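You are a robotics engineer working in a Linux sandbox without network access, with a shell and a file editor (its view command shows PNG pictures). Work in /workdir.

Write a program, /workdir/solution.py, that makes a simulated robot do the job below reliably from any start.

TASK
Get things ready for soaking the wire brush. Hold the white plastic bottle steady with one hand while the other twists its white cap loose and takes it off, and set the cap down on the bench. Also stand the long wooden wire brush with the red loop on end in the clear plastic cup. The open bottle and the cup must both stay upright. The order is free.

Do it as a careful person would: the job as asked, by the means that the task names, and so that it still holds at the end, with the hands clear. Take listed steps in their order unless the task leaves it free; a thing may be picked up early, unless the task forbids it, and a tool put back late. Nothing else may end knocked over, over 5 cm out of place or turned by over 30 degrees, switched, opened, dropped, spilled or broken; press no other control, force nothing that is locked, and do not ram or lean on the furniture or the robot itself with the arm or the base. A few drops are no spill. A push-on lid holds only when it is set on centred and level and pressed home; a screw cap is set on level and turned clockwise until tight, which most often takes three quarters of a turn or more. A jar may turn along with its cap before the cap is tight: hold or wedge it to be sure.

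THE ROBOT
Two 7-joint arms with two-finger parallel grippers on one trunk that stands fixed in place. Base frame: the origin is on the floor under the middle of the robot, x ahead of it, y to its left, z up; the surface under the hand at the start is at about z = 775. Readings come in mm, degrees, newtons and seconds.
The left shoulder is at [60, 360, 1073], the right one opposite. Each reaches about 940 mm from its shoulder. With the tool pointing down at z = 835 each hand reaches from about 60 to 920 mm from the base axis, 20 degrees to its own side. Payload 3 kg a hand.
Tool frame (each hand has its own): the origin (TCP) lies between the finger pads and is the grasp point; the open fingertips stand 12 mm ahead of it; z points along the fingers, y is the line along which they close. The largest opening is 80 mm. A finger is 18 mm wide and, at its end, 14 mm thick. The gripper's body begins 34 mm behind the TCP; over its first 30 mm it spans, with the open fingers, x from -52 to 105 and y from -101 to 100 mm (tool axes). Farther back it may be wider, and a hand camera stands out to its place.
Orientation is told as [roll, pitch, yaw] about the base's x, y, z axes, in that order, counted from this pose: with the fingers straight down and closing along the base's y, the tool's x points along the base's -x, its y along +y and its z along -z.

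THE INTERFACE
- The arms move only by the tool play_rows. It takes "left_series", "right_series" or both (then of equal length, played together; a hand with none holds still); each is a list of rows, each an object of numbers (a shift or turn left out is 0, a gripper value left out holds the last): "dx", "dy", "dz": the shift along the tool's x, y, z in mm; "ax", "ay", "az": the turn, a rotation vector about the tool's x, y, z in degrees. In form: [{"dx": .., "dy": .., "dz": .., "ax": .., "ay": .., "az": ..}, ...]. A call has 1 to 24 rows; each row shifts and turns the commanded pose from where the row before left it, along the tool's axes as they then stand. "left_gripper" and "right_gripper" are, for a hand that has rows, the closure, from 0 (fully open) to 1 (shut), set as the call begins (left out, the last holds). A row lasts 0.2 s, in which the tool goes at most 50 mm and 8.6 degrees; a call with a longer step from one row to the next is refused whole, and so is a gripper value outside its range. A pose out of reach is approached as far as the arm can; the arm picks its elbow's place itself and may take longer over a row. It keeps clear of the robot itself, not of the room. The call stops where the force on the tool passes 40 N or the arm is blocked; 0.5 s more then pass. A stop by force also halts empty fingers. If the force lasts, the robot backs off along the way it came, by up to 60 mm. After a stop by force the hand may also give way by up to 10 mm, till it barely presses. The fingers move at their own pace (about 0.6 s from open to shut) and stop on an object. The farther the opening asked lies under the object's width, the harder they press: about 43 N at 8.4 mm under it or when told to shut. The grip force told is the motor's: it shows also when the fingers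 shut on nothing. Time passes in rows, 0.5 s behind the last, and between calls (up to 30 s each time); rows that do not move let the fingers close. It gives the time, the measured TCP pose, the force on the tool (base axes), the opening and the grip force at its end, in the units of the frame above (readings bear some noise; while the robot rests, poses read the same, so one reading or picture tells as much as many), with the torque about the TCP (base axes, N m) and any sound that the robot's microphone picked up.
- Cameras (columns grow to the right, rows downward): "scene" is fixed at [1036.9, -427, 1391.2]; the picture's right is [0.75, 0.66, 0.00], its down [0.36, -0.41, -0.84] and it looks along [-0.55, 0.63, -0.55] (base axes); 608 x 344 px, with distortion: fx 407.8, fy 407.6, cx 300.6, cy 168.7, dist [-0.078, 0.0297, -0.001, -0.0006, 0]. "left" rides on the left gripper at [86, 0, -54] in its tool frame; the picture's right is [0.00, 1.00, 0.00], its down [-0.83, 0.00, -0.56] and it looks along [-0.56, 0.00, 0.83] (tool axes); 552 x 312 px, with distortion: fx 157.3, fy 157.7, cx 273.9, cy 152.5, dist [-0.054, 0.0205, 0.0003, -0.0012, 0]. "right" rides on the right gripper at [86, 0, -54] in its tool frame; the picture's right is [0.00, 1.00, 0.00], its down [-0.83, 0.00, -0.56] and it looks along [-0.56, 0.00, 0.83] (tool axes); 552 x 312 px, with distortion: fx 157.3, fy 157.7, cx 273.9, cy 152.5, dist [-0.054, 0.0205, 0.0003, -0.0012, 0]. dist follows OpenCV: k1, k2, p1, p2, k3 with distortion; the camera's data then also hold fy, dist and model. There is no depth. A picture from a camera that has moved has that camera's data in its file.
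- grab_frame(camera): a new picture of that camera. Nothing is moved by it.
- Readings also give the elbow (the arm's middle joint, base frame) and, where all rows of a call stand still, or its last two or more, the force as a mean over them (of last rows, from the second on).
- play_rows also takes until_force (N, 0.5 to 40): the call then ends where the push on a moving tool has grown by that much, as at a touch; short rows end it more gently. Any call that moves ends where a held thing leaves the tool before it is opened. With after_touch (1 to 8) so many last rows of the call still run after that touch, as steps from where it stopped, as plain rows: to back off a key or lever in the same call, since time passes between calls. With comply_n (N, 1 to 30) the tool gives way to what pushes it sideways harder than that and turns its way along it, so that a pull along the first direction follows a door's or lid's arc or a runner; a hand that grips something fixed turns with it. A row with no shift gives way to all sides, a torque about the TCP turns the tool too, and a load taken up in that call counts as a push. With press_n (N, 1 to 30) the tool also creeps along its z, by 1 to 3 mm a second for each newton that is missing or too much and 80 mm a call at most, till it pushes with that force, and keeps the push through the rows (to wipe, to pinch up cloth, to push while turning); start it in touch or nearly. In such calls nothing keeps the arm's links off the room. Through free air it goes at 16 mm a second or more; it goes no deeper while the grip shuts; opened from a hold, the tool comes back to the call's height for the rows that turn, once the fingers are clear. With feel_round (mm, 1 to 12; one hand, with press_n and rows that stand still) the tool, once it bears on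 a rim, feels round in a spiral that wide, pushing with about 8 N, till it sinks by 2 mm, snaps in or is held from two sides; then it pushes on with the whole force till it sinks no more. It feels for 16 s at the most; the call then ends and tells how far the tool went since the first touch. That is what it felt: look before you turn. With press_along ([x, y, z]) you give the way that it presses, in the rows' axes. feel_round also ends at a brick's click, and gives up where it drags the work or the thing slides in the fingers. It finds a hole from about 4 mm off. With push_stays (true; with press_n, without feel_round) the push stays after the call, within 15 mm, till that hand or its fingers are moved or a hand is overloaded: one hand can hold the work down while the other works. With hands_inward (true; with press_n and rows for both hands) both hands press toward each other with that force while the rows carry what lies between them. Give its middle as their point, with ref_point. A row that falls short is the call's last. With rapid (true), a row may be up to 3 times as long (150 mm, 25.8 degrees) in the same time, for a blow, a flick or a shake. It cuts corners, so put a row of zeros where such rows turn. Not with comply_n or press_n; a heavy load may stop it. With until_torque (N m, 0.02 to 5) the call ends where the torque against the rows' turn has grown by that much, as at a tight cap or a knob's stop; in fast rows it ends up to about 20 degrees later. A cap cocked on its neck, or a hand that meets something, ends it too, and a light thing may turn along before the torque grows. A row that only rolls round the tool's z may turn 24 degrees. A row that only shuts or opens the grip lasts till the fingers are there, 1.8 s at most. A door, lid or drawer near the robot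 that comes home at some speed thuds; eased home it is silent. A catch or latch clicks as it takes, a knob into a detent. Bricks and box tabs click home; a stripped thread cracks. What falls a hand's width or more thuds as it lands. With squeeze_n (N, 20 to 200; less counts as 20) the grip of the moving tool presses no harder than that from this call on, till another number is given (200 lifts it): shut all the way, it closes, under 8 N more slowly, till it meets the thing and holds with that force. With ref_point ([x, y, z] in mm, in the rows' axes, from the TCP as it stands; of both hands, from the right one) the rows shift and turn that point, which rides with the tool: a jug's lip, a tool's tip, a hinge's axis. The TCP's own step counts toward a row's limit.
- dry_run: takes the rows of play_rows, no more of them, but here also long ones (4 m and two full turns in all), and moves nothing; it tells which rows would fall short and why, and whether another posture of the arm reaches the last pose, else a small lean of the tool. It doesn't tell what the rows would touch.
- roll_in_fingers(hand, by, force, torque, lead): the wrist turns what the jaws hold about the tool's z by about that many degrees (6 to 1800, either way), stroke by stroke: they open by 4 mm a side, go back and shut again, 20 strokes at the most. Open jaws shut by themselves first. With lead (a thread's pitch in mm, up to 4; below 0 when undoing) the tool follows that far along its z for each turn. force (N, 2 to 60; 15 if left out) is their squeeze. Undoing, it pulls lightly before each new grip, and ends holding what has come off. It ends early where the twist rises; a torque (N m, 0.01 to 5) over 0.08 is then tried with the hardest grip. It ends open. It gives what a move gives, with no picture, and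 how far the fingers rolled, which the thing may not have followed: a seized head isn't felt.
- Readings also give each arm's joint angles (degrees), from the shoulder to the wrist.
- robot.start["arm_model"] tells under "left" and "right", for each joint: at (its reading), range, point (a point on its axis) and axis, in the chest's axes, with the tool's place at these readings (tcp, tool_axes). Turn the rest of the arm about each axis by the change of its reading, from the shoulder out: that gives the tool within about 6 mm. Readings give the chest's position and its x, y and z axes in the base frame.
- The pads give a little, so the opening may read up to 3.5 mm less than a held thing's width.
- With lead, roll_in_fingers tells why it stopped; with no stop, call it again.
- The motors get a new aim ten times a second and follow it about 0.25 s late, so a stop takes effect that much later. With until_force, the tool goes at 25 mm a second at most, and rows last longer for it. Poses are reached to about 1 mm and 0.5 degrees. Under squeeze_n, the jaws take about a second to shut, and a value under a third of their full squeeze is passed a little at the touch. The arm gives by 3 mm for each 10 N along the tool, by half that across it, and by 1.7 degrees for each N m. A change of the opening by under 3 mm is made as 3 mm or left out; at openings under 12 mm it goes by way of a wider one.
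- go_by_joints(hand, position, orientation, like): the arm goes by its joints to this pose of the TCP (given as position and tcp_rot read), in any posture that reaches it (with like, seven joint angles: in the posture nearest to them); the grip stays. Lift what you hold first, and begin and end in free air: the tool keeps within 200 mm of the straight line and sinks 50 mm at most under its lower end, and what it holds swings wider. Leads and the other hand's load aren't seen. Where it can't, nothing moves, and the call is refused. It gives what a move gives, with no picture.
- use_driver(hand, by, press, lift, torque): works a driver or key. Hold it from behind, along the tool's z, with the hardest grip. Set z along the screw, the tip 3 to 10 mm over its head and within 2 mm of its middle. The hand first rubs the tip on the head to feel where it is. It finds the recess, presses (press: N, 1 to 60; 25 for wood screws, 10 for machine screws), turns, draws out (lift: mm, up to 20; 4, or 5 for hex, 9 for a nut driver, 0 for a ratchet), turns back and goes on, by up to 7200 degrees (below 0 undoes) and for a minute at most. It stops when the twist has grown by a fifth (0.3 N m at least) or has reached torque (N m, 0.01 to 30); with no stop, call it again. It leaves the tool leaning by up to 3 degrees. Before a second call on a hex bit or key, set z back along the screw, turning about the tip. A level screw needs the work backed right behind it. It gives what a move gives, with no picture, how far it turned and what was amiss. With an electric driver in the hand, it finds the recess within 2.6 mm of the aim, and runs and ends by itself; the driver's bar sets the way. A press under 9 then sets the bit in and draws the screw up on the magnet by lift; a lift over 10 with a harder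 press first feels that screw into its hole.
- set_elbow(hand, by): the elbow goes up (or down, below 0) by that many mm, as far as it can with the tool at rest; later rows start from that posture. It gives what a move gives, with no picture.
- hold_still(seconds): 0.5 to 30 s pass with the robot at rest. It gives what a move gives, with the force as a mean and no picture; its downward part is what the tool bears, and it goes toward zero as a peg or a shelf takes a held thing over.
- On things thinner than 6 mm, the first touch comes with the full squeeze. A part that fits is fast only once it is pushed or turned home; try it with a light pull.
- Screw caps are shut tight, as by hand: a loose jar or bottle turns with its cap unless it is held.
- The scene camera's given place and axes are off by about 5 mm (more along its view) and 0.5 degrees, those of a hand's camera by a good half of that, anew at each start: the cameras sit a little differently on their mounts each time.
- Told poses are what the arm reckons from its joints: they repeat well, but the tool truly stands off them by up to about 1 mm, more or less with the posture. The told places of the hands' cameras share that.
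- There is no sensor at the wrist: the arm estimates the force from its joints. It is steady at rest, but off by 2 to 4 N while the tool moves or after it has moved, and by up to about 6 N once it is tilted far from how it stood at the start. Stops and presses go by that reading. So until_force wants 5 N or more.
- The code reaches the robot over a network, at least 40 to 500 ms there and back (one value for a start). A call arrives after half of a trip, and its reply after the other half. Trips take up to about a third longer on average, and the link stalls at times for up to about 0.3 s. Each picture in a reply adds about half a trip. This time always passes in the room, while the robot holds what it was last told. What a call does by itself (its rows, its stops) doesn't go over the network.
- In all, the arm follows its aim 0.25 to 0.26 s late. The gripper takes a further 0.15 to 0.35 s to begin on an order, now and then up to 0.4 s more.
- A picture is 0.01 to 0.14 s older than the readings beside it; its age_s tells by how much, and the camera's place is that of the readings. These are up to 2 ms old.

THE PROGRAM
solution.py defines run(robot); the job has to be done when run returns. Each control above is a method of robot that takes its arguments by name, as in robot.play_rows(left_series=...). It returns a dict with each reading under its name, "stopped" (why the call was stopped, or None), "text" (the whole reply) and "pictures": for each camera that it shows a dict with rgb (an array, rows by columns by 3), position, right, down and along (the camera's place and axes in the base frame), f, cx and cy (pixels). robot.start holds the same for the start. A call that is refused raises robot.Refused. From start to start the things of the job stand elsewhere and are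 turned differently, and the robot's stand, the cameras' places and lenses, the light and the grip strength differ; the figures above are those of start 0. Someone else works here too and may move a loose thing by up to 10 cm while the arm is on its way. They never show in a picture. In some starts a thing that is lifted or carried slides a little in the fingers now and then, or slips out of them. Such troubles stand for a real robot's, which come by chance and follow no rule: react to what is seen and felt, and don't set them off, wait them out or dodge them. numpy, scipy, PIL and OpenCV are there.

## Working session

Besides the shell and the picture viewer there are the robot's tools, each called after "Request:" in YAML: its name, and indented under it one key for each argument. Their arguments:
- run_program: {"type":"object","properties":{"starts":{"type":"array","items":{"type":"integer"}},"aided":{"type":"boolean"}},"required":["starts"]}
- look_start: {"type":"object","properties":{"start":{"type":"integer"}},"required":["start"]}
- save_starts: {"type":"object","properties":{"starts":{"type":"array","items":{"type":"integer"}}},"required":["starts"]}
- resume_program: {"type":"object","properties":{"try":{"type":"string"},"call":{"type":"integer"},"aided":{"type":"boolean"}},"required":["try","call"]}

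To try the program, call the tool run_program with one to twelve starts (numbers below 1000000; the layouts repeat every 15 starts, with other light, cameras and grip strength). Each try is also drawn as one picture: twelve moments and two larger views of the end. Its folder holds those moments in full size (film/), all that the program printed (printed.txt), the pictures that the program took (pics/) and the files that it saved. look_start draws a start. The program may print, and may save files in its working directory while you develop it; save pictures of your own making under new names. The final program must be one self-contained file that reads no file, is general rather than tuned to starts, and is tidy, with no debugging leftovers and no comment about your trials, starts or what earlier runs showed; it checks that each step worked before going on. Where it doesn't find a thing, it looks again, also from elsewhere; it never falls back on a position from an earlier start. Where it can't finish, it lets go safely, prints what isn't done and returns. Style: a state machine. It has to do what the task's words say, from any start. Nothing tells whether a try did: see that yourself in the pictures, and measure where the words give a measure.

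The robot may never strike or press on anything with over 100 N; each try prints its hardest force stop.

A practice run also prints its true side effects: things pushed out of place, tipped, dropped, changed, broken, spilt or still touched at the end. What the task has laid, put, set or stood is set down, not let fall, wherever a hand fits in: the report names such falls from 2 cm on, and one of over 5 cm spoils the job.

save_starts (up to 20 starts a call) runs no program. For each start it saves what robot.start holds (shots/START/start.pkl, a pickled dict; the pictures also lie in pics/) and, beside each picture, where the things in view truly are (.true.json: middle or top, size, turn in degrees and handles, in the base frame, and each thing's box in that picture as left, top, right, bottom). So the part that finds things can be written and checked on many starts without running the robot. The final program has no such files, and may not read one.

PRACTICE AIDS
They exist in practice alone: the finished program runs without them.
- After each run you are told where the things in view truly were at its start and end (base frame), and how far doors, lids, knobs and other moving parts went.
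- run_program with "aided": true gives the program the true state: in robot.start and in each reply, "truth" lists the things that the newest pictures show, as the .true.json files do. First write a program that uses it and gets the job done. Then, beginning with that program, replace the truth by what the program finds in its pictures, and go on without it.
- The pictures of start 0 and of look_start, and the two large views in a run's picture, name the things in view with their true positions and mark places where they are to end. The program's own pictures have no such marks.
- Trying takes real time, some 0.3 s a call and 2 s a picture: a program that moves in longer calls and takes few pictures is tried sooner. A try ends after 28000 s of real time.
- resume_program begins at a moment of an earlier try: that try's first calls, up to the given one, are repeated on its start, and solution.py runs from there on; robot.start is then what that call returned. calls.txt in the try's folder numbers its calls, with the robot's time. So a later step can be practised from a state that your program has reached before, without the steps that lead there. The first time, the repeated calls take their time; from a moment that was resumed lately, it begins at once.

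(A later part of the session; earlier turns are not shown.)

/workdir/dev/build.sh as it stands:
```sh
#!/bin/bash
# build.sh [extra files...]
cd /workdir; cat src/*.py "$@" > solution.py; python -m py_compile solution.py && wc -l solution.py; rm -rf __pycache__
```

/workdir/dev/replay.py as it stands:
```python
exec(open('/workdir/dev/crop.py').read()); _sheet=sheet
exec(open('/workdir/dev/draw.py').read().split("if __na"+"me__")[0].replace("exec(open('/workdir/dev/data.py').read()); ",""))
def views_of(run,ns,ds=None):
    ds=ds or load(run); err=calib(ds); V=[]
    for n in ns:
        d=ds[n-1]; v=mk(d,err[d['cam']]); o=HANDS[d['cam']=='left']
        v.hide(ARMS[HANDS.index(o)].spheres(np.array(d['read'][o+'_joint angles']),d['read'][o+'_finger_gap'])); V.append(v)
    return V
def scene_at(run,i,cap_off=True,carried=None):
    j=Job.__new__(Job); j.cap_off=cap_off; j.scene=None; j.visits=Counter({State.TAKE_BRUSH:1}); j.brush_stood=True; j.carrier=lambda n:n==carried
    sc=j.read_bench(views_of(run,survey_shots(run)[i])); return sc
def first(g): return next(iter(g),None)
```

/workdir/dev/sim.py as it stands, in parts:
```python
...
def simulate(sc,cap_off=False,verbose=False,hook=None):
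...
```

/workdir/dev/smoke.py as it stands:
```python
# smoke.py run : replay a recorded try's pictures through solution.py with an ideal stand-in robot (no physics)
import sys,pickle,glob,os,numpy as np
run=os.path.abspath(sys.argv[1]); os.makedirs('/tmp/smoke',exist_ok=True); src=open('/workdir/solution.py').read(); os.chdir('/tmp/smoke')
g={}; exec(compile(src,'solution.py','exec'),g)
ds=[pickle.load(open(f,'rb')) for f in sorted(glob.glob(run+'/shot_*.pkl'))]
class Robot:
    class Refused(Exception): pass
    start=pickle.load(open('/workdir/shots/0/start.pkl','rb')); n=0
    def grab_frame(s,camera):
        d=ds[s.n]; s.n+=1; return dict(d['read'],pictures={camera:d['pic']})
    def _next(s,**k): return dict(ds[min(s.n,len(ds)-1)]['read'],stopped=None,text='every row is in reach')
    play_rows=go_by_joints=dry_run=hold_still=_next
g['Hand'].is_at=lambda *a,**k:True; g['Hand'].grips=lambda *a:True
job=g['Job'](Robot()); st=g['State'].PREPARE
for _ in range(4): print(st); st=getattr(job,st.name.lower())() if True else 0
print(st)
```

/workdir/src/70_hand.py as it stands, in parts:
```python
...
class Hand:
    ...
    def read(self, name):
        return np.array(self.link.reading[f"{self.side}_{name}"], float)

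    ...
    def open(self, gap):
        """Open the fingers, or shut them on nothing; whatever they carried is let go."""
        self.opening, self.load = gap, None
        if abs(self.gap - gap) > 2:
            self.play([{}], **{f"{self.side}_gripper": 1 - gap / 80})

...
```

View /workdir/tmp/c9.png

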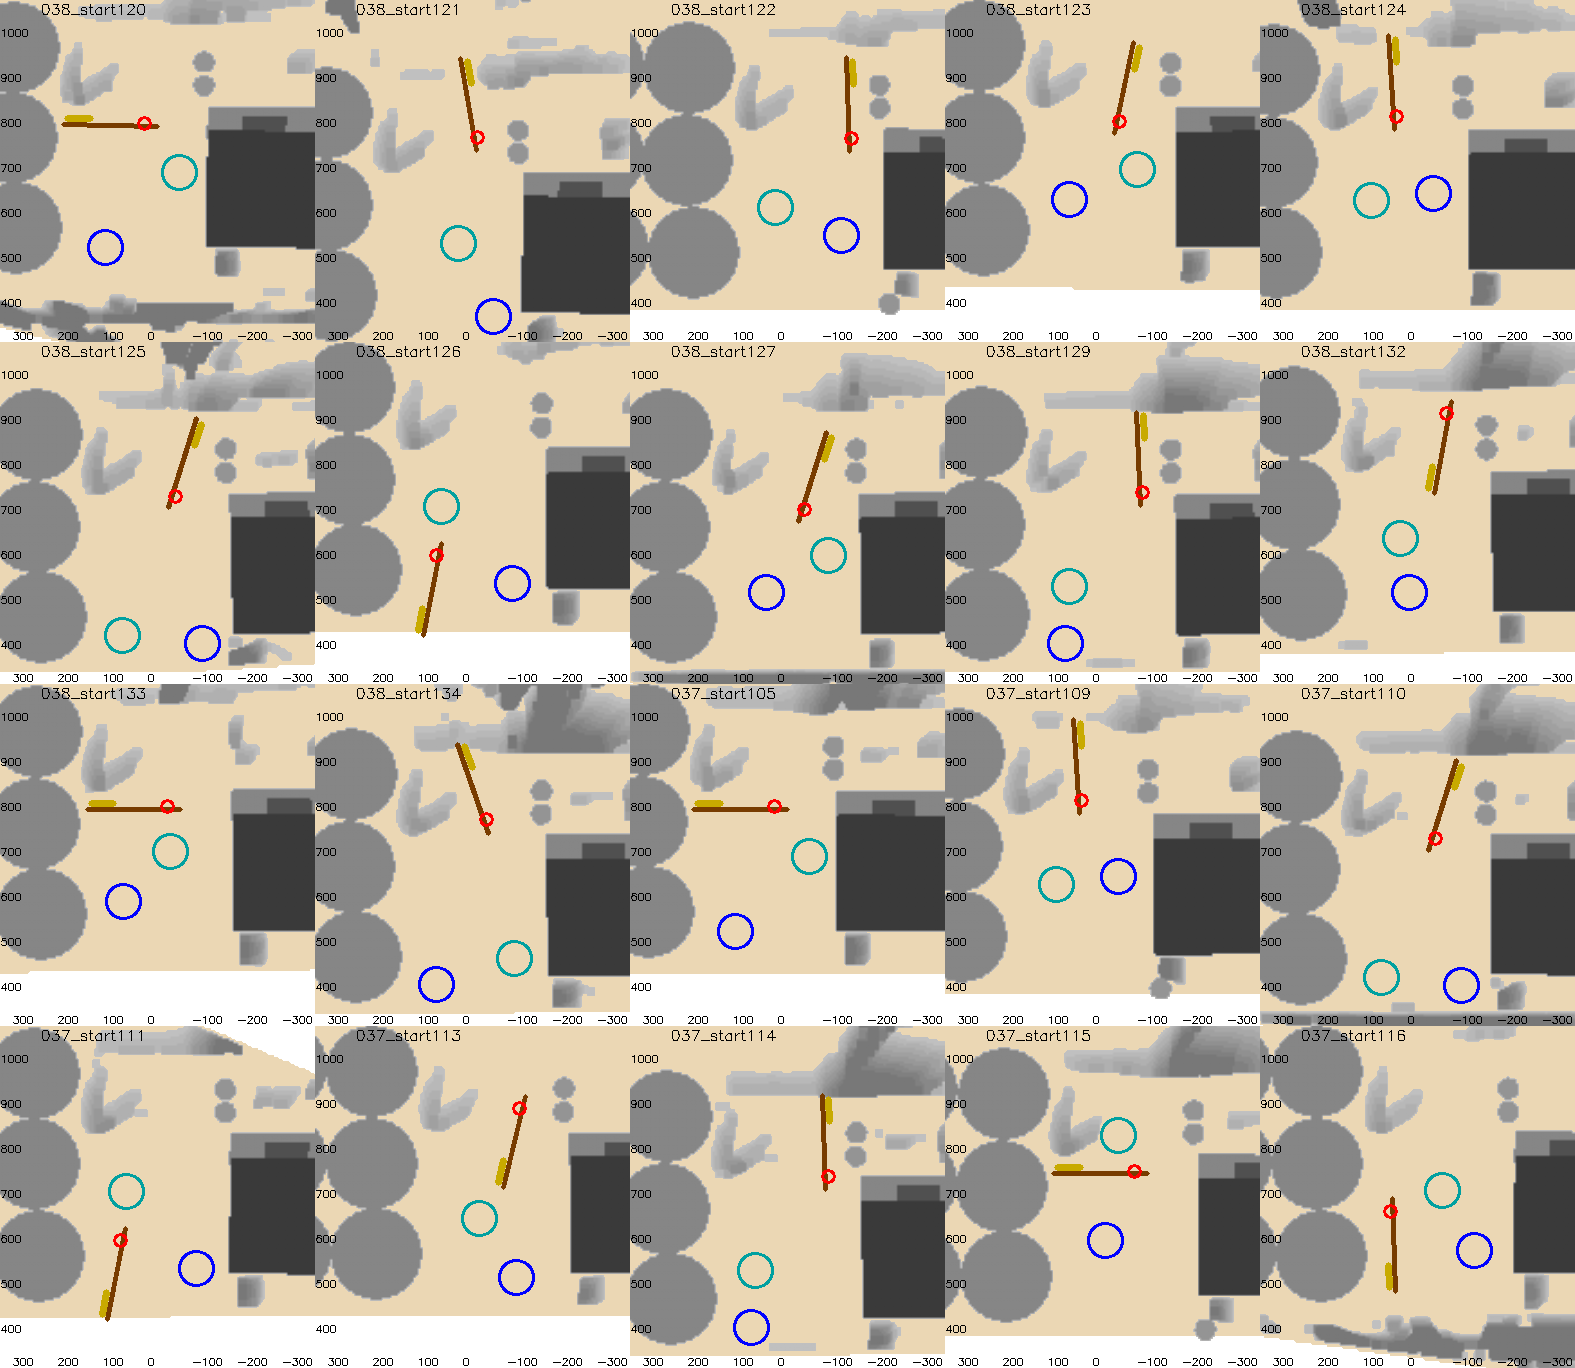

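```bash
cd /workdir && export OMP_NUM_THREADS=1; cat > tmp/c10.py <<'E'
exec(open('/workdir/dev/sim.py').read().split("\nif __name__=='__ma"+"in__':")[0])
exec(open('/workdir/dev/replay.py').read())
for run in sys.argv[1:]:
    t=time.time(); sc=scene_at(run,0,False); print(run,simulate(sc,False)[:2],round(time.time()-t),flush=True)
E
timeout 500 python tmp/c10.py runs/037_start114 runs/038_start129 runs/038_start134 runs/038_start125; cat tmp/bad1.out; dev/build.sh dev/hook.py && python dev/smoke.py runs/037_start116
```

```text
runs/037_start114 (True, ['hold', 'cap', 'push[16]', 'take@-69', 'stand']) 31
runs/038_start129 (True, ['hold', 'cap', 'push[17]', 'take@-69', 'stand']) 30
runs/038_start134 (True, ['hold', 'cap', 'drag[18]', 'take@-69', 'stand']) 30
runs/038_start125 (True, ['move145[19]', 'hold', 'cap', 'return0', 'take@-68', 'stand']) 32
brush 89 14 BAD 278s
brush 39 9 BAD 58s
brush 58 13 OK  37s move_cup33[30] drag take@30 pass stand
2085 solution.py
State.PREPARE
State.SURVEY
State.CHOOSE
State.HOLD_BOTTLE
hold_bottle State.UNSCREW
```

Request:
run_program:
  starts: [210,211,212,213,214,215,216,217,218,219,220,224]

```text
start 210: the program ran to its end; ended at 767 s after 385 calls; force stops 0; side effects: none; picture: runs/042_start210/film.png
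truly, at the start (base frame, mm): isopropyl bottle middle [530.0, 115.0, 854.0], turned 54.0 degrees; brass brush middle [803.0, 104.0, 786.0], turned 0.0 degrees; rinse cup middle [698.0, -48.0, 830.0], turned -15.0 degrees; filament dryer lid middle [670.0, -240.0, 888.0], turned to -0.0 degrees (shut 0.0, open 100.0); filament dryer plug middle [490.0, -140.0, 830.0], turned -6.0 degrees; grey filament spool middle [572.0, 314.0, 808.0], turned -10.0 degrees; silver filament spool middle [580.0, 516.0, 808.0], turned -57.0 degrees; isopropyl bottle cap middle [530.0, 115.0, 928.0], turned 54.0 degrees; filament dryer middle [685.0, -240.0, 808.0], turned 90.0 degrees; filament dryer cord middle [490.0, -287.0, 790.0]; red filament spool middle [773.0, 326.0, 808.0], turned -12.0 degrees; orange filament spool middle [783.0, 527.0, 808.0], turned -71.0 degrees; filament dryer start button middle [818.0, -142.0, 819.0], slid to -0.0 (shut 0.0, open 4.0); filament dryer heat dial middle [823.0, -275.0, 824.0], turned to 0.0 degrees (shut 0.0, open 120.0); filament dryer power switch middle [830.0, -334.0, 822.0], turned to -0.0 degrees (shut 0.0, open 44.0); white filament spool middle [575.0, 717.0, 808.0], turned -92.0 degrees
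truly, at the end (base frame, mm): isopropyl bottle middle [530.0, 114.0, 854.0], turned 54.0 degrees; brass brush middle [686.0, -24.0, 874.0], turned 58.0 degrees; rinse cup middle [698.0, -48.0, 830.0], turned -15.0 degrees; empty spool middle [600.0, -534.0, 836.0], turned 10.0 degrees; silver filament spool middle [580.0, 516.0, 808.0], turned -57.0 degrees; winder take up turntable middle [600.0, -534.0, 800.0], turned to -0.0 degrees (shut 0.0, open 360.0); grey filament spool middle [572.0, 314.0, 808.0], turned -10.0 degrees; filament dryer cord middle [490.0, -287.0, 790.0]
truly, parts that move: filament dryer lid turns from 0 (shut) to 100 (open) degrees: -0 at the start, -0 to -0 on the way, -0 at the end; filament dryer start button slides from 0 (shut) to 4 (open) mm: -0 at the start, -0 to -0 on the way, -0 at the end; filament dryer heat dial turns from 0 (shut) to 120 (open) degrees: 0 at the start, 0 to 0 on the way, 0 at the end; filament dryer power switch turns from 0 (shut) to 44 (open) degrees: -0 at the start, -0 to -0 on the way, -0 at the end; winder take up turntable turns from 0 (shut) to 360 (open) degrees: -0 at the start, -0 to -0 on the way, -0 at the end; flush cutters handle turns from 0 (shut) to 19 (open) degrees: -0 at the start, -0 to -0 on the way, -0 at the end; flush cutters handle turns from 0 (shut) to 19 (open) degrees: -0 at the start, -0 to -0 on the way, -0 at the end; flush cutters handle turns from 0 (shut) to 19 (open) degrees: -0 at the start, -0 to -0 on the way, -0 at the end
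hold_bottle unscrew release_bottle set_cap_down take_brush pass_brush stand_brush push_brush PUSH_BRUSH: the brush isn't seen where it was
back_off push_brush PUSH_BRUSH: the brush isn't seen where it was
back_off push_brush PUSH_BRUSH: the brush isn't seen where it was
back_off push_brush PUSH_BRUSH: the brush isn't seen where it was
Done.

start 211: the program ran to its end; ended at 2776 s after 1696 calls; force stops 0; side effects: ipa bottle/cap is still touched; picture: runs/042_start211/film.png
truly, at the start (base frame, mm): isopropyl bottle middle [376.0, -45.0, 854.0], turned -63.0 degrees; brass brush middle [845.0, 7.0, 786.0], turned -79.0 degrees; rinse cup middle [538.0, 32.0, 830.0], turned 26.0 degrees; filament dryer lid middle [520.0, -240.0, 888.0], turned to -0.0 degrees (shut 0.0, open 100.0); isopropyl bottle cap middle [376.0, -45.0, 928.0], turned -63.0 degrees; filament dryer middle [535.0, -240.0, 808.0], turned 90.0 degrees; filament dryer start button middle [668.0, -142.0, 819.0], slid to -0.0 (shut 0.0, open 4.0); filament dryer heat dial middle [673.0, -275.0, 824.0], turned to 0.0 degrees (shut 0.0, open 120.0); filament dryer plug middle [340.0, -140.0, 830.0], turned -6.0 degrees; filament dryer power switch middle [680.0, -334.0, 822.0], turned to -0.0 degrees (shut 0.0, open 44.0); filament dryer cord middle [340.0, -287.0, 790.0]; spent desiccant canister middle [740.0, -100.0, 801.0], turned 70.0 degrees; grey filament spool middle [422.0, 314.0, 808.0], turned -10.0 degrees; red filament spool middle [623.0, 326.0, 808.0], turned -12.0 degrees; untrimmed phone stand middle [770.0, -320.0, 815.0], turned 90.0 degrees; spent desiccant canister middle [790.0, -100.0, 801.0], turned 70.0 degrees
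truly, at the end (base frame, mm): isopropyl bottle middle [376.0, -43.0, 854.0], turned -64.0 degrees; brass brush middle [724.0, 71.0, 786.0], turned -82.0 degrees; rinse cup middle [538.0, 32.0, 830.0], turned 26.0 degrees; isopropyl bottle cap middle [399.0, -480.0, 1169.0], turned 79.0 degrees; empty spool middle [450.0, -534.0, 836.0], turned 10.0 degrees; silver filament spool middle [430.0, 516.0, 808.0], turned -57.0 degrees; winder take up turntable middle [450.0, -534.0, 800.0], turned to -0.0 degrees (shut 0.0, open 360.0); filament dryer lid middle [520.0, -240.0, 888.0], turned to -0.0 degrees (shut 0.0, open 100.0); spool winder crank middle [633.0, -650.0, 894.0], turned to -0.0 degrees (shut 0.0, open 360.0); grey filament spool middle [422.0, 314.0, 808.0], turned -10.0 degrees; filament dryer cord middle [340.0, -287.0, 790.0]; white filament spool middle [425.0, 717.0, 808.0], turned -92.0 degrees; orange filament spool middle [633.0, 527.0, 808.0], turned -71.0 degrees
truly, parts that move: filament dryer lid turns from 0 (shut) to 100 (open) degrees: -0 at the start, -0 to -0 on the way, -0 at the end; filament dryer start button slides from 0 (shut) to 4 (open) mm: -0 at the start, -0 to -0 on the way, -0 at the end; filament dryer heat dial turns from 0 (shut) to 120 (open) degrees: 0 at the start, 0 to 0 on the way, 0 at the end; filament dryer power switch turns from 0 (shut) to 44 (open) degrees: -0 at the start, -0 to -0 on the way, -0 at the end; winder take up turntable turns from 0 (shut) to 360 (open) degrees: -0 at the start, -0 to -0 on the way, -0 at the end; spool winder crank turns from 0 (shut) to 360 (open) degrees: -0 at the start, -0 to -0 on the way, -0 at the end; flush cutters handle turns from 0 (shut) to 19 (open) degrees: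 -0 at the start, -0 to -0 on the way, -0 at the end; flush cutters handle turns from 0 (shut) to 19 (open) degrees: -0 at the start, -0 to -0 on the way, -0 at the end
hold_bottle unscrew release_bottle set_cap_down push_brush drag_brush take_brush TAKE_BRUSH: the left hand was stopped in row 8 (left hand): the held thing left the tool; the commanded pose is now the measured one
back_off take_brush TAKE_BRUSH: the brush isn't seen where it was
back_off take_brush TAKE_BRUSH: the brush isn't seen where it was
back_off take_brush TAKE_BRUSH: the brush isn't seen where it was
take_brush TAKE_BRUSH: the brush isn't seen where it was
take_brush TAKE_BRUSH: the brush isn't seen where it was
take_brush TAKE_BRUSH: the brush isn't seen where it was
push_brush push_brush push_brush push_brush push_brush push_brush drag_brush drag_brush drag_brush drag_brush drag_brush drag_brush take_cap set_cap_down take_cap set_cap_down take_cap set_cap_down take_cap set_cap_down take_cap set_cap_down take_cap set_cap_down take_cap Not done: the cap is not seen on the bench; the brush is not in the cup; the cap found no place to be put down

start 212: the program ran to its end; ended at 627 s after 315 calls; force stops 0; side effects: none; picture: runs/042_start212/film.png
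truly, at the start (base frame, mm): isopropyl bottle middle [557.0, -117.0, 854.0], turned -131.0 degrees; brass brush middle [847.0, -133.0, 786.0], turned -88.0 degrees; rinse cup middle [618.0, 29.0, 830.0], turned -61.0 degrees; filament dryer lid middle [620.0, -340.0, 888.0], turned to -0.0 degrees (shut 0.0, open 100.0); isopropyl bottle cap middle [557.0, -117.0, 928.0], turned -131.0 degrees; filament dryer plug middle [440.0, -240.0, 830.0], turned -6.0 degrees; grey filament spool middle [522.0, 214.0, 808.0], turned -10.0 degrees; filament dryer middle [635.0, -340.0, 808.0], turned 90.0 degrees; red filament spool middle [723.0, 226.0, 808.0], turned -12.0 degrees; filament dryer cord middle [440.0, -387.0, 790.0]; filament dryer heat dial middle [773.0, -375.0, 824.0], turned to 0.0 degrees (shut 0.0, open 120.0); filament dryer start button middle [768.0, -242.0, 819.0], slid to -0.0 (shut 0.0, open 4.0); silver filament spool middle [530.0, 416.0, 808.0], turned -57.0 degrees; filament dryer power switch middle [780.0, -434.0, 822.0], turned to -0.0 degrees (shut 0.0, open 44.0); orange filament spool middle [733.0, 427.0, 808.0], turned -71.0 degrees
truly, at the end (base frame, mm): isopropyl bottle middle [540.0, -88.0, 854.0], turned -131.0 degrees; brass brush middle [618.0, 49.0, 877.0], turned 165.0 degrees; rinse cup middle [618.0, 29.0, 830.0], turned -61.0 degrees; filament dryer lid middle [620.0, -340.0, 888.0], turned to -0.0 degrees (shut 0.0, open 100.0); silver filament spool middle [530.0, 416.0, 808.0], turned -57.0 degrees; filament dryer cord middle [440.0, -387.0, 790.0]; empty spool middle [550.0, -634.0, 836.0], turned 10.0 degrees; white filament spool middle [525.0, 617.0, 808.0], turned -92.0 degrees; filament dryer plug middle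 [440.0, -240.0, 830.0], turned -6.0 degrees; winder take up turntable middle [550.0, -634.0, 800.0], turned to -0.0 degrees (shut 0.0, open 360.0)
truly, parts that move: filament dryer lid turns from 0 (shut) to 100 (open) degrees: -0 at the start, -0 to -0 on the way, -0 at the end; filament dryer heat dial turns from 0 (shut) to 120 (open) degrees: 0 at the start, 0 to 0 on the way, 0 at the end; filament dryer start button slides from 0 (shut) to 4 (open) mm: -0 at the start, -0 to -0 on the way, -0 at the end; filament dryer power switch turns from 0 (shut) to 44 (open) degrees: -0 at the start, -0 to -0 on the way, -0 at the end; winder take up turntable turns from 0 (shut) to 360 (open) degrees: -0 at the start, -0 to -0 on the way, -0 at the end; flush cutters handle turns from 0 (shut) to 19 (open) degrees: -0 at the start, -0 to -0 on the way, -0 at the end; flush cutters handle turns from 0 (shut) to 19 (open) degrees: -0 at the start, -0 to -0 on the way, -0 at the end; flush cutters handle turns from 0 (shut) to 19 (open) degrees: -0 at the start, -0 to -0 on the way, -0 at the end
move_bottle hold_bottle unscrew release_bottle set_cap_down push_brush take_brush stand_brush Done.

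start 213: the program ran to its end; ended at 446 s after 274 calls; force stops 0; side effects: none; picture: runs/042_start213/film.png
truly, at the start (base frame, mm): isopropyl bottle middle [638.0, 74.0, 854.0], turned -86.0 degrees; brass brush middle [883.0, -49.0, 786.0], turned -102.0 degrees; rinse cup middle [705.0, -78.0, 830.0], turned 153.0 degrees; isopropyl bottle cap middle [638.0, 74.0, 928.0], turned -86.0 degrees; filament dryer lid middle [670.0, -290.0, 888.0], turned to -0.0 degrees (shut 0.0, open 100.0); grey filament spool middle [572.0, 264.0, 808.0], turned -10.0 degrees; filament dryer plug middle [490.0, -190.0, 830.0], turned -6.0 degrees; filament dryer middle [685.0, -290.0, 808.0], turned 90.0 degrees; filament dryer cord middle [490.0, -337.0, 790.0]; red filament spool middle [773.0, 276.0, 808.0], turned -12.0 degrees; silver filament spool middle [580.0, 466.0, 808.0], turned -57.0 degrees; filament dryer start button middle [818.0, -192.0, 819.0], slid to -0.0 (shut 0.0, open 4.0)
truly, at the end (base frame, mm): isopropyl bottle middle [638.0, 74.0, 854.0], turned -86.0 degrees; brass brush middle [803.0, 25.0, 782.0], turned 71.0 degrees; rinse cup middle [690.0, -94.0, 830.0], turned 160.0 degrees; empty spool middle [600.0, -584.0, 836.0], turned 10.0 degrees; silver filament spool middle [580.0, 466.0, 808.0], turned -57.0 degrees; filament dryer cord middle [490.0, -337.0, 790.0]; filament dryer lid middle [670.0, -290.0, 888.0], turned to -0.0 degrees (shut 0.0, open 100.0); winder take up turntable middle [600.0, -584.0, 800.0], turned to -0.0 degrees (shut 0.0, open 360.0)
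truly, parts that move: filament dryer lid turns from 0 (shut) to 100 (open) degrees: -0 at the start, -0 to -0 on the way, -0 at the end; filament dryer start button slides from 0 (shut) to 4 (open) mm: -0 at the start, -0 to -0 on the way, -0 at the end; winder take up turntable turns from 0 (shut) to 360 (open) degrees: -0 at the start, -0 to -0 on the way, -0 at the end; flush cutters handle turns from 0 (shut) to 19 (open) degrees: -0 at the start, -0 to -0 on the way, -0 at the end; flush cutters handle turns from 0 (shut) to 19 (open) degrees: -0 at the start, -0 to -0 on the way, -0 at the end; flush cutters handle turns from 0 (shut) to 19 (open) degrees: -0 at the start, -0 to -0 on the way, -0 at the end; filament dryer heat dial turns from 0 (shut) to 120 (open) degrees: 0 at the start, 0 to 0 on the way, 0 at the end; filament dryer power switch turns from 0 (shut) to 44 (open) degrees: -0 at the start, -0 to -0 on the way, -0 at the end
hold_bottle unscrew release_bottle set_cap_down take_brush TAKE_BRUSH: the right hand was stopped in row 5 (right hand): the held thing left the tool; the commanded pose is now the measured one
back_off take_brush stand_brush STAND_BRUSH: the right hand was stopped in row 16 (right hand): the held thing left the tool; the commanded pose is now the measured one
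back_off Not done: the brush is not in the cup

start 214: the program ran to its end; ended at 1040 s after 529 calls; force stops 0; side effects: none; picture: runs/042_start214/film.png
truly, at the start (base frame, mm): isopropyl bottle middle [652.0, -35.0, 854.0], turned 150.0 degrees; brass brush middle [896.0, 56.0, 786.0], turned -86.0 degrees; rinse cup middle [635.0, 102.0, 830.0], turned -75.0 degrees; isopropyl bottle cap middle [652.0, -35.0, 928.0], turned 150.0 degrees; filament dryer lid middle [620.0, -240.0, 888.0], turned to -0.0 degrees (shut 0.0, open 100.0); grey filament spool middle [522.0, 314.0, 808.0], turned -10.0 degrees; red filament spool middle [723.0, 326.0, 808.0], turned -12.0 degrees; filament dryer middle [635.0, -240.0, 808.0], turned 90.0 degrees; silver filament spool middle [530.0, 516.0, 808.0], turned -57.0 degrees; filament dryer start button middle [768.0, -142.0, 819.0], slid to -0.0 (shut 0.0, open 4.0); filament dryer heat dial middle [773.0, -275.0, 824.0], turned to 0.0 degrees (shut 0.0, open 120.0); filament dryer plug middle [440.0, -140.0, 830.0], turned -6.0 degrees; filament dryer power switch middle [780.0, -334.0, 822.0], turned to -0.0 degrees (shut 0.0, open 44.0); orange filament spool middle [733.0, 527.0, 808.0], turned -71.0 degrees; spent desiccant canister middle [840.0, -100.0, 801.0], turned 70.0 degrees
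truly, at the end (base frame, mm): isopropyl bottle middle [652.0, -35.0, 854.0], turned 150.0 degrees; brass brush middle [619.0, 85.0, 881.0], turned -48.0 degrees; rinse cup middle [635.0, 102.0, 830.0], turned -75.0 degrees; empty spool middle [550.0, -534.0, 836.0], turned 10.0 degrees; silver filament spool middle [530.0, 516.0, 808.0], turned -57.0 degrees; winder take up turntable middle [550.0, -534.0, 800.0], turned to -0.0 degrees (shut 0.0, open 360.0); grey filament spool middle [522.0, 314.0, 808.0], turned -10.0 degrees; filament dryer cord middle [440.0, -287.0, 790.0]; filament dryer lid middle [620.0, -240.0, 888.0], turned to -0.0 degrees (shut 0.0, open 100.0)
truly, parts that move: filament dryer lid turns from 0 (shut) to 100 (open) degrees: -0 at the start, -0 to -0 on the way, -0 at the end; filament dryer start button slides from 0 (shut) to 4 (open) mm: -0 at the start, -0 to -0 on the way, -0 at the end; filament dryer heat dial turns from 0 (shut) to 120 (open) degrees: 0 at the start, 0 to 0 on the way, 0 at the end; filament dryer power switch turns from 0 (shut) to 44 (open) degrees: -0 at the start, -0 to -0 on the way, -0 at the end; winder take up turntable turns from 0 (shut) to 360 (open) degrees: -0 at the start, -0 to -0 on the way, -0 at the end; flush cutters handle turns from 0 (shut) to 19 (open) degrees: -0 at the start, -0 to -0 on the way, -0 at the end; flush cutters handle turns from 0 (shut) to 19 (open) degrees: -0 at the start, -0 to -0 on the way, -0 at the end; flush cutters handle turns from 0 (shut) to 19 (open) degrees: -0 at the start, -0 to -0 on the way, -0 at the end
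move_bottle hold_bottle unscrew release_bottle set_cap_down take_brush TAKE_BRUSH: the left hand was stopped in row 8 (left hand): the held thing left the tool; the commanded pose is now the measured one
back_off push_brush take_brush TAKE_BRUSH: the left hand was stopped in row 10 (left hand): the held thing left the tool; the commanded pose is now the measured one
back_off return_bottle drag_brush take_brush stand_brush Done.

start 215: the program ran to its end; ended at 742 s after 471 calls; force stops 0; side effects: none; picture: runs/042_start215/film.png
truly, at the start (base frame, mm): isopropyl bottle middle [410.0, -97.0, 854.0], turned 121.0 degrees; brass brush middle [808.0, -57.0, 786.0], turned -107.0 degrees; rinse cup middle [427.0, 80.0, 830.0], turned 95.0 degrees; filament dryer lid middle [570.0, -290.0, 888.0], turned to -0.0 degrees (shut 0.0, open 100.0); filament dryer middle [585.0, -290.0, 808.0], turned 90.0 degrees; filament dryer heat dial middle [723.0, -325.0, 824.0], turned to 0.0 degrees (shut 0.0, open 120.0); filament dryer power switch middle [730.0, -384.0, 822.0], turned to -0.0 degrees (shut 0.0, open 44.0); grey filament spool middle [472.0, 264.0, 808.0], turned -10.0 degrees; isopropyl bottle cap middle [410.0, -97.0, 928.0], turned 120.0 degrees; filament dryer start button middle [718.0, -192.0, 819.0], slid to -0.0 (shut 0.0, open 4.0); empty spool middle [500.0, -584.0, 836.0], turned 10.0 degrees; red filament spool middle [673.0, 276.0, 808.0], turned -12.0 degrees; filament dryer plug middle [390.0, -190.0, 830.0], turned -6.0 degrees; filament dryer cord middle [390.0, -337.0, 790.0]; untrimmed phone stand middle [820.0, -370.0, 815.0], turned 90.0 degrees; winder take up turntable middle [500.0, -584.0, 800.0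], turned to -0.0 degrees (shut 0.0, open 360.0)
truly, at the end (base frame, mm): isopropyl bottle middle [417.0, -96.0, 854.0], turned 120.0 degrees; brass brush middle [452.0, 92.0, 873.0], turned -58.0 degrees; rinse cup middle [427.0, 80.0, 830.0], turned 94.0 degrees; empty spool middle [500.0, -584.0, 836.0], turned 10.0 degrees; silver filament spool middle [480.0, 466.0, 808.0], turned -57.0 degrees; filament dryer lid middle [570.0, -290.0, 888.0], turned to -0.0 degrees (shut 0.0, open 100.0); winder take up turntable middle [500.0, -584.0, 800.0], turned to -0.0 degrees (shut 0.0, open 360.0); filament dryer cord middle [390.0, -337.0, 790.0]; white filament spool middle [475.0, 667.0, 808.0], turned -92.0 degrees; grey filament spool middle [472.0, 264.0, 808.0], turned -10.0 degrees
truly, parts that move: filament dryer lid turns from 0 (shut) to 100 (open) degrees: -0 at the start, -0 to -0 on the way, -0 at the end; filament dryer heat dial turns from 0 (shut) to 120 (open) degrees: 0 at the start, 0 to 0 on the way, 0 at the end; filament dryer power switch turns from 0 (shut) to 44 (open) degrees: -0 at the start, -0 to -0 on the way, -0 at the end; filament dryer start button slides from 0 (shut) to 4 (open) mm: -0 at the start, -0 to -0 on the way, -0 at the end; winder take up turntable turns from 0 (shut) to 360 (open) degrees: -0 at the start, -0 to -0 on the way, -0 at the end; flush cutters handle turns from 0 (shut) to 19 (open) degrees: -0 at the start, -0 to -0 on the way, -0 at the end; flush cutters handle turns from 0 (shut) to 19 (open) degrees: -0 at the start, -0 to -0 on the way, -0 at the end; flush cutters handle turns from 0 (shut) to 19 (open) degrees: -0 at the start, -0 to -0 on the way, -0 at the end
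move_bottle hold_bottle unscrew release_bottle set_cap_down return_bottle take_brush TAKE_BRUSH: the brush isn't seen where it was
back_off take_brush TAKE_BRUSH: the right hand was stopped in row 6 (right hand): the held thing left the tool; the commanded pose is now the measured one
back_off take_brush stand_brush STAND_BRUSH: the right hand was stopped in row 5 (right hand): the held thing left the tool; the commanded pose is now the measured one
back_off take_brush stand_brush Done.

start 216: the program ran to its end; ended at 590 s after 364 calls; force stops 0; side effects: none; picture: runs/042_start216/film.png
truly, at the start (base frame, mm): isopropyl bottle middle [541.0, -86.0, 854.0], turned 89.0 degrees; brass brush middle [531.0, 91.0, 786.0], turned 79.0 degrees; rinse cup middle [713.0, 69.0, 830.0], turned -70.0 degrees; filament dryer lid middle [670.0, -290.0, 888.0], turned to -0.0 degrees (shut 0.0, open 100.0); isopropyl bottle cap middle [541.0, -86.0, 928.0], turned 89.0 degrees; filament dryer plug middle [490.0, -190.0, 830.0], turned -6.0 degrees; filament dryer middle [685.0, -290.0, 808.0], turned 90.0 degrees; filament dryer cord middle [490.0, -337.0, 790.0]; grey filament spool middle [572.0, 264.0, 808.0], turned -10.0 degrees; empty spool middle [600.0, -584.0, 836.0], turned 10.0 degrees; filament dryer start button middle [818.0, -192.0, 819.0], slid to -0.0 (shut 0.0, open 4.0); winder take up turntable middle [600.0, -584.0, 800.0], turned to -0.0 degrees (shut 0.0, open 360.0); red filament spool middle [773.0, 276.0, 808.0], turned -12.0 degrees; silver filament spool middle [580.0, 466.0, 808.0], turned -57.0 degrees
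truly, at the end (base frame, mm): isopropyl bottle middle [540.0, -86.0, 854.0], turned 90.0 degrees; brass brush middle [737.0, 65.0, 884.0], turned 77.0 degrees; rinse cup middle [714.0, 71.0, 830.0], turned -72.0 degrees; empty spool middle [600.0, -584.0, 836.0], turned 10.0 degrees; silver filament spool middle [580.0, 466.0, 808.0], turned -57.0 degrees; filament dryer cord middle [490.0, -337.0, 790.0]; filament dryer lid middle [670.0, -290.0, 888.0], turned to -0.0 degrees (shut 0.0, open 100.0); winder take up turntable middle [600.0, -584.0, 800.0], turned to -0.0 degrees (shut 0.0, open 360.0)
truly, parts that move: filament dryer lid turns from 0 (shut) to 100 (open) degrees: -0 at the start, -0 to -0 on the way, -0 at the end; filament dryer start button slides from 0 (shut) to 4 (open) mm: -0 at the start, -0 to -0 on the way, -0 at the end; winder take up turntable turns from 0 (shut) to 360 (open) degrees: -0 at the start, -0 to -0 on the way, -0 at the end; flush cutters handle turns from 0 (shut) to 19 (open) degrees: -0 at the start, -0 to -0 on the way, -0 at the end; flush cutters handle turns from 0 (shut) to 19 (open) degrees: -0 at the start, -0 to -0 on the way, -0 at the end; flush cutters handle turns from 0 (shut) to 19 (open) degrees: -0 at the start, -0 to -0 on the way, -0 at the end
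hold_bottle unscrew release_bottle set_cap_down take_brush TAKE_BRUSH: the right hand was stopped in row 9 (right hand): the held thing left the tool; the commanded pose is now the measured one
back_off push_brush push_brush take_brush stand_brush Done.

start 217: the program ran to its end; ended at 563 s after 364 calls; force stops 0; side effects: none; picture: runs/042_start217/film.png
truly, at the start (base frame, mm): isopropyl bottle middle [525.0, 48.0, 854.0], turned 33.0 degrees; brass brush middle [779.0, -55.0, 786.0], turned -107.0 degrees; rinse cup middle [606.0, -88.0, 830.0], turned -121.0 degrees; filament dryer lid middle [570.0, -290.0, 888.0], turned to -0.0 degrees (shut 0.0, open 100.0); isopropyl bottle cap middle [525.0, 48.0, 928.0], turned 33.0 degrees; grey filament spool middle [472.0, 264.0, 808.0], turned -10.0 degrees; red filament spool middle [673.0, 276.0, 808.0], turned -12.0 degrees; silver filament spool middle [480.0, 466.0, 808.0], turned -57.0 degrees; filament dryer middle [585.0, -290.0, 808.0], turned 90.0 degrees; filament dryer start button middle [718.0, -192.0, 819.0], slid to -0.0 (shut 0.0, open 4.0); filament dryer heat dial middle [723.0, -325.0, 824.0], turned to 0.0 degrees (shut 0.0, open 120.0); filament dryer plug middle [390.0, -190.0, 830.0], turned -6.0 degrees; orange filament spool middle [683.0, 477.0, 808.0], turned -71.0 degrees; filament dryer power switch middle [730.0, -384.0, 822.0], turned to -0.0 degrees (shut 0.0, open 44.0); spent desiccant canister middle [790.0, -150.0, 801.0], turned 70.0 degrees; filament dryer cord middle [390.0, -337.0, 790.0]
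truly, at the end (base frame, mm): isopropyl bottle middle [557.0, 46.0, 854.0], turned 34.0 degrees; brass brush middle [593.0, -107.0, 881.0], turned -47.0 degrees; rinse cup middle [606.0, -88.0, 830.0], turned -121.0 degrees; empty spool middle [500.0, -584.0, 836.0], turned 10.0 degrees; silver filament spool middle [480.0, 466.0, 808.0], turned -57.0 degrees; filament dryer lid middle [570.0, -290.0, 888.0], turned to -0.0 degrees (shut 0.0, open 100.0); winder take up turntable middle [500.0, -584.0, 800.0], turned to -0.0 degrees (shut 0.0, open 360.0); filament dryer cord middle [390.0, -337.0, 790.0]; white filament spool middle [475.0, 667.0, 808.0], turned -92.0 degrees; grey filament spool middle [472.0, 264.0, 808.0], turned -10.0 degrees
truly, parts that move: filament dryer lid turns from 0 (shut) to 100 (open) degrees: -0 at the start, -0 to -0 on the way, -0 at the end; filament dryer start button slides from 0 (shut) to 4 (open) mm: -0 at the start, -0 to -0 on the way, -0 at the end; filament dryer heat dial turns from 0 (shut) to 120 (open) degrees: 0 at the start, 0 to 0 on the way, 0 at the end; filament dryer power switch turns from 0 (shut) to 44 (open) degrees: -0 at the start, -0 to -0 on the way, -0 at the end; winder take up turntable turns from 0 (shut) to 360 (open) degrees: -0 at the start, -0 to -0 on the way, -0 at the end; flush cutters handle turns from 0 (shut) to 19 (open) degrees: -0 at the start, -0 to -0 on the way, -0 at the end; flush cutters handle turns from 0 (shut) to 19 (open) degrees: -0 at the start, -0 to -0 on the way, -0 at the end; flush cutters handle turns from 0 (shut) to 19 (open) degrees: -0 at the start, -0 to -0 on the way, -0 at the end
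move_bottle hold_bottle unscrew release_bottle set_cap_down take_brush TAKE_BRUSH: the brush isn't seen where it was
back_off push_brush take_brush stand_brush Done.

start 218: the program ran to its end; ended at 643 s after 392 calls; force stops 0; side effects: none; picture: runs/042_start218/film.png
truly, at the start (base frame, mm): isopropyl bottle middle [520.0, -97.0, 854.0], turned -61.0 degrees; brass brush middle [823.0, -90.0, 786.0], turned 76.0 degrees; rinse cup middle [652.0, -16.0, 830.0], turned 86.0 degrees; isopropyl bottle cap middle [520.0, -97.0, 928.0], turned -61.0 degrees; filament dryer plug middle [490.0, -240.0, 830.0], turned -6.0 degrees; filament dryer lid middle [670.0, -340.0, 888.0], turned to -0.0 degrees (shut 0.0, open 100.0); filament dryer cord middle [490.0, -387.0, 790.0]; grey filament spool middle [572.0, 214.0, 808.0], turned -10.0 degrees; filament dryer middle [685.0, -340.0, 808.0], turned 90.0 degrees; red filament spool middle [773.0, 226.0, 808.0], turned -12.0 degrees; silver filament spool middle [580.0, 416.0, 808.0], turned -57.0 degrees; filament dryer start button middle [818.0, -242.0, 819.0], slid to -0.0 (shut 0.0, open 4.0)
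truly, at the end (base frame, mm): isopropyl bottle middle [505.0, -70.0, 854.0], turned -60.0 degrees; brass brush middle [660.0, 3.0, 877.0], turned 119.0 degrees; rinse cup middle [652.0, -16.0, 830.0], turned 86.0 degrees; filament dryer cord middle [490.0, -387.0, 790.0]; silver filament spool middle [580.0, 416.0, 808.0], turned -57.0 degrees; filament dryer lid middle [670.0, -340.0, 888.0], turned to -0.0 degrees (shut 0.0, open 100.0); empty spool middle [600.0, -634.0, 836.0], turned 10.0 degrees; white filament spool middle [575.0, 617.0, 808.0], turned -92.0 degrees; filament dryer plug middle [490.0, -240.0, 830.0], turned -6.0 degrees
truly, parts that move: filament dryer lid turns from 0 (shut) to 100 (open) degrees: -0 at the start, -0 to -0 on the way, -0 at the end; filament dryer start button slides from 0 (shut) to 4 (open) mm: -0 at the start, -0 to -0 on the way, -0 at the end; flush cutters handle turns from 0 (shut) to 19 (open) degrees: -0 at the start, -0 to -0 on the way, -0 at the end; flush cutters handle turns from 0 (shut) to 19 (open) degrees: -0 at the start, -0 to -0 on the way, -0 at the end; flush cutters handle turns from 0 (shut) to 19 (open) degrees: -0 at the start, -0 to -0 on the way, -0 at the end; filament dryer heat dial turns from 0 (shut) to 120 (open) degrees: 0 at the start, 0 to 0 on the way, 0 at the end; filament dryer power switch turns from 0 (shut) to 44 (open) degrees: -0 at the start, -0 to -0 on the way, -0 at the end; winder take up turntable turns from 0 (shut) to 360 (open) degrees: -0 at the start, -0 to -0 on the way, -0 at the end
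hold_bottle unscrew release_bottle set_cap_down take_brush TAKE_BRUSH: the brush isn't seen where it was
back_off move_bottle drag_brush take_brush pass_brush stand_brush Done.

start 219: the program ran to its end; ended at 855 s after 503 calls; force stops 0; side effects: none; picture: runs/042_start219/film.png
truly, at the start (base frame, mm): isopropyl bottle middle [409.0, 81.0, 854.0], turned 43.0 degrees; brass brush middle [819.0, -82.0, 786.0], turned -87.0 degrees; rinse cup middle [536.0, 73.0, 830.0], turned 39.0 degrees; isopropyl bottle cap middle [409.0, 81.0, 928.0], turned 43.0 degrees; grey filament spool middle [472.0, 264.0, 808.0], turned -10.0 degrees; filament dryer lid middle [570.0, -290.0, 888.0], turned to -0.0 degrees (shut 0.0, open 100.0); red filament spool middle [673.0, 276.0, 808.0], turned -12.0 degrees; silver filament spool middle [480.0, 466.0, 808.0], turned -57.0 degrees; filament dryer start button middle [718.0, -192.0, 819.0], slid to -0.0 (shut 0.0, open 4.0); filament dryer plug middle [390.0, -190.0, 830.0], turned -6.0 degrees; filament dryer middle [585.0, -290.0, 808.0], turned 90.0 degrees; filament dryer heat dial middle [723.0, -325.0, 824.0], turned to 0.0 degrees (shut 0.0, open 120.0)
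truly, at the end (base frame, mm): isopropyl bottle middle [410.0, 81.0, 854.0], turned 46.0 degrees; brass brush middle [523.0, 45.0, 878.0], turned 165.0 degrees; rinse cup middle [533.0, 75.0, 830.0], turned 39.0 degrees; empty spool middle [500.0, -584.0, 836.0], turned 10.0 degrees; silver filament spool middle [480.0, 466.0, 808.0], turned -57.0 degrees; filament dryer lid middle [570.0, -290.0, 888.0], turned to -0.0 degrees (shut 0.0, open 100.0); winder take up turntable middle [500.0, -584.0, 800.0], turned to -0.0 degrees (shut 0.0, open 360.0); filament dryer cord middle [390.0, -337.0, 790.0]; white filament spool middle [475.0, 667.0, 808.0], turned -92.0 degrees; grey filament spool middle [472.0, 264.0, 808.0], turned -10.0 degrees
truly, parts that move: filament dryer lid turns from 0 (shut) to 100 (open) degrees: -0 at the start, -0 to -0 on the way, -0 at the end; filament dryer start button slides from 0 (shut) to 4 (open) mm: -0 at the start, -0 to -0 on the way, -0 at the end; filament dryer heat dial turns from 0 (shut) to 120 (open) degrees: 0 at the start, 0 to 0 on the way, 0 at the end; winder take up turntable turns from 0 (shut) to 360 (open) degrees: -0 at the start, -0 to -0 on the way, -0 at the end; flush cutters handle turns from 0 (shut) to 19 (open) degrees: -0 at the start, -0 to -0 on the way, -0 at the end; flush cutters handle turns from 0 (shut) to 19 (open) degrees: -0 at the start, -0 to -0 on the way, -0 at the end; filament dryer power switch turns from 0 (shut) to 44 (open) degrees: -0 at the start, -0 to -0 on the way, -0 at the end; flush cutters handle turns from 0 (shut) to 19 (open) degrees: -0 at the start, -0 to -0 on the way, -0 at the end
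hold_bottle unscrew release_bottle set_cap_down push_brush PUSH_BRUSH: the brush isn't seen where it was
back_off drag_brush push_brush take_brush stand_brush STAND_BRUSH: the right hand was stopped in row 15 (right hand): the held thing left the tool; the commanded pose is now the measured one
back_off take_brush TAKE_BRUSH: the left hand was stopped in row 5 (left hand): the held thing left the tool; the commanded pose is now the measured one
back_off take_brush pass_brush stand_brush Done.

start 220: the program ran to its end; ended at 368 s after 195 calls; force stops 0; side effects: none; picture: runs/042_start220/film.png
truly, at the start (base frame, mm): isopropyl bottle middle [603.0, -7.0, 854.0], turned -111.0 degrees; brass brush middle [753.0, 4.0, 786.0], turned 0.0 degrees; rinse cup middle [837.0, -40.0, 830.0], turned -109.0 degrees; isopropyl bottle cap middle [603.0, -7.0, 928.0], turned -111.0 degrees; filament dryer lid middle [620.0, -340.0, 888.0], turned to -0.0 degrees (shut 0.0, open 100.0); filament dryer plug middle [440.0, -240.0, 830.0], turned -6.0 degrees; grey filament spool middle [522.0, 214.0, 808.0], turned -10.0 degrees; filament dryer cord middle [440.0, -387.0, 790.0]; filament dryer middle [635.0, -340.0, 808.0], turned 90.0 degrees; silver filament spool middle [530.0, 416.0, 808.0], turned -57.0 degrees; red filament spool middle [723.0, 226.0, 808.0], turned -12.0 degrees; filament dryer start button middle [768.0, -242.0, 819.0], slid to -0.0 (shut 0.0, open 4.0); filament dryer heat dial middle [773.0, -375.0, 824.0], turned to 0.0 degrees (shut 0.0, open 120.0)
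truly, at the end (base frame, mm): isopropyl bottle middle [603.0, -7.0, 854.0], turned -111.0 degrees; brass brush middle [753.0, 4.0, 786.0], turned 0.0 degrees; rinse cup middle [837.0, -40.0, 830.0], turned -109.0 degrees; filament dryer lid middle [620.0, -340.0, 888.0], turned to -0.0 degrees (shut 0.0, open 100.0); silver filament spool middle [530.0, 416.0, 808.0], turned -57.0 degrees; filament dryer cord middle [440.0, -387.0, 790.0]; empty spool middle [550.0, -634.0, 836.0], turned 10.0 degrees; white filament spool middle [525.0, 617.0, 808.0], turned -92.0 degrees; filament dryer plug middle [440.0, -240.0, 830.0], turned -6.0 degrees; winder take up turntable middle [550.0, -634.0, 800.0], turned to -0.0 degrees (shut 0.0, open 360.0)
truly, parts that move: filament dryer lid turns from 0 (shut) to 100 (open) degrees: -0 at the start, -0 to -0 on the way, -0 at the end; filament dryer start button slides from 0 (shut) to 4 (open) mm: -0 at the start, -0 to -0 on the way, -0 at the end; filament dryer heat dial turns from 0 (shut) to 120 (open) degrees: 0 at the start, 0 to 0 on the way, 0 at the end; winder take up turntable turns from 0 (shut) to 360 (open) degrees: -0 at the start, -0 to -0 on the way, -0 at the end; flush cutters handle turns from 0 (shut) to 19 (open) degrees: -0 at the start, -0 to -0 on the way, -0 at the end; flush cutters handle turns from 0 (shut) to 19 (open) degrees: -0 at the start, -0 to -0 on the way, -0 at the end; flush cutters handle turns from 0 (shut) to 19 (open) degrees: -0 at the start, -0 to -0 on the way, -0 at the end; filament dryer power switch turns from 0 (shut) to 44 (open) degrees: -0 at the start, -0 to -0 on the way, -0 at the end
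hold_bottle unscrew release_bottle set_cap_down Not done: the brush is not in the cup

start 224: the program ran to its end; ended at 669 s after 385 calls; force stops 0; side effects: none; picture: runs/042_start224/film.png
truly, at the start (base frame, mm): isopropyl bottle middle [411.0, 81.0, 854.0], turned -62.0 degrees; brass brush middle [845.0, -1.0, 786.0], turned -71.0 degrees; rinse cup middle [470.0, -91.0, 830.0], turned -2.0 degrees; filament dryer lid middle [570.0, -290.0, 888.0], turned to -0.0 degrees (shut 0.0, open 100.0); filament dryer start button middle [718.0, -192.0, 819.0], slid to -0.0 (shut 0.0, open 4.0); filament dryer heat dial middle [723.0, -325.0, 824.0], turned to 0.0 degrees (shut 0.0, open 120.0); filament dryer middle [585.0, -290.0, 808.0], turned 90.0 degrees; filament dryer power switch middle [730.0, -384.0, 822.0], turned to -0.0 degrees (shut 0.0, open 44.0); isopropyl bottle cap middle [411.0, 81.0, 928.0], turned -62.0 degrees; red filament spool middle [673.0, 276.0, 808.0], turned -12.0 degrees; spent desiccant canister middle [790.0, -150.0, 801.0], turned 70.0 degrees; grey filament spool middle [472.0, 264.0, 808.0], turned -10.0 degrees; filament dryer plug middle [390.0, -190.0, 830.0], turned -6.0 degrees; spent desiccant canister middle [840.0, -150.0, 801.0], turned 70.0 degrees; silver filament spool middle [480.0, 466.0, 808.0], turned -57.0 degrees; orange filament spool middle [683.0, 477.0, 808.0], turned -71.0 degrees
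truly, at the end (base frame, mm): isopropyl bottle middle [411.0, 81.0, 854.0], turned -62.0 degrees; brass brush middle [486.0, -80.0, 877.0], turned 120.0 degrees; rinse cup middle [470.0, -91.0, 830.0], turned -2.0 degrees; empty spool middle [500.0, -584.0, 836.0], turned 10.0 degrees; silver filament spool middle [480.0, 466.0, 808.0], turned -57.0 degrees; filament dryer lid middle [570.0, -290.0, 888.0], turned to -0.0 degrees (shut 0.0, open 100.0); winder take up turntable middle [500.0, -584.0, 800.0], turned to -0.0 degrees (shut 0.0, open 360.0); filament dryer cord middle [390.0, -337.0, 790.0]; white filament spool middle [475.0, 667.0, 808.0], turned -92.0 degrees; grey filament spool middle [472.0, 264.0, 808.0], turned -10.0 degrees
truly, parts that move: filament dryer lid turns from 0 (shut) to 100 (open) degrees: -0 at the start, -0 to -0 on the way, -0 at the end; filament dryer start button slides from 0 (shut) to 4 (open) mm: -0 at the start, -0 to -0 on the way, -0 at the end; filament dryer heat dial turns from 0 (shut) to 120 (open) degrees: 0 at the start, 0 to 0 on the way, 0 at the end; filament dryer power switch turns from 0 (shut) to 44 (open) degrees: -0 at the start, -0 to -0 on the way, -0 at the end; winder take up turntable turns from 0 (shut) to 360 (open) degrees: -0 at the start, -0 to -0 on the way, -0 at the end; flush cutters handle turns from 0 (shut) to 19 (open) degrees: -0 at the start, -0 to -0 on the way, -0 at the end; flush cutters handle turns from 0 (shut) to 19 (open) degrees: -0 at the start, -0 to -0 on the way, -0 at the end; flush cutters handle turns from 0 (shut) to 19 (open) degrees: -0 at the start, -0 to -0 on the way, -0 at the end
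move_bottle hold_bottle unscrew release_bottle set_cap_down return_bottle push_brush PUSH_BRUSH: the brush isn't seen where it was
back_off take_brush pass_brush CLEAR_HANDS: go_by_joints was refused: it found no way there; nothing moved
back_off stand_brush STAND_BRUSH: the left arm has come to a posture that leaves it no room
back_off stand_brush Done.
```

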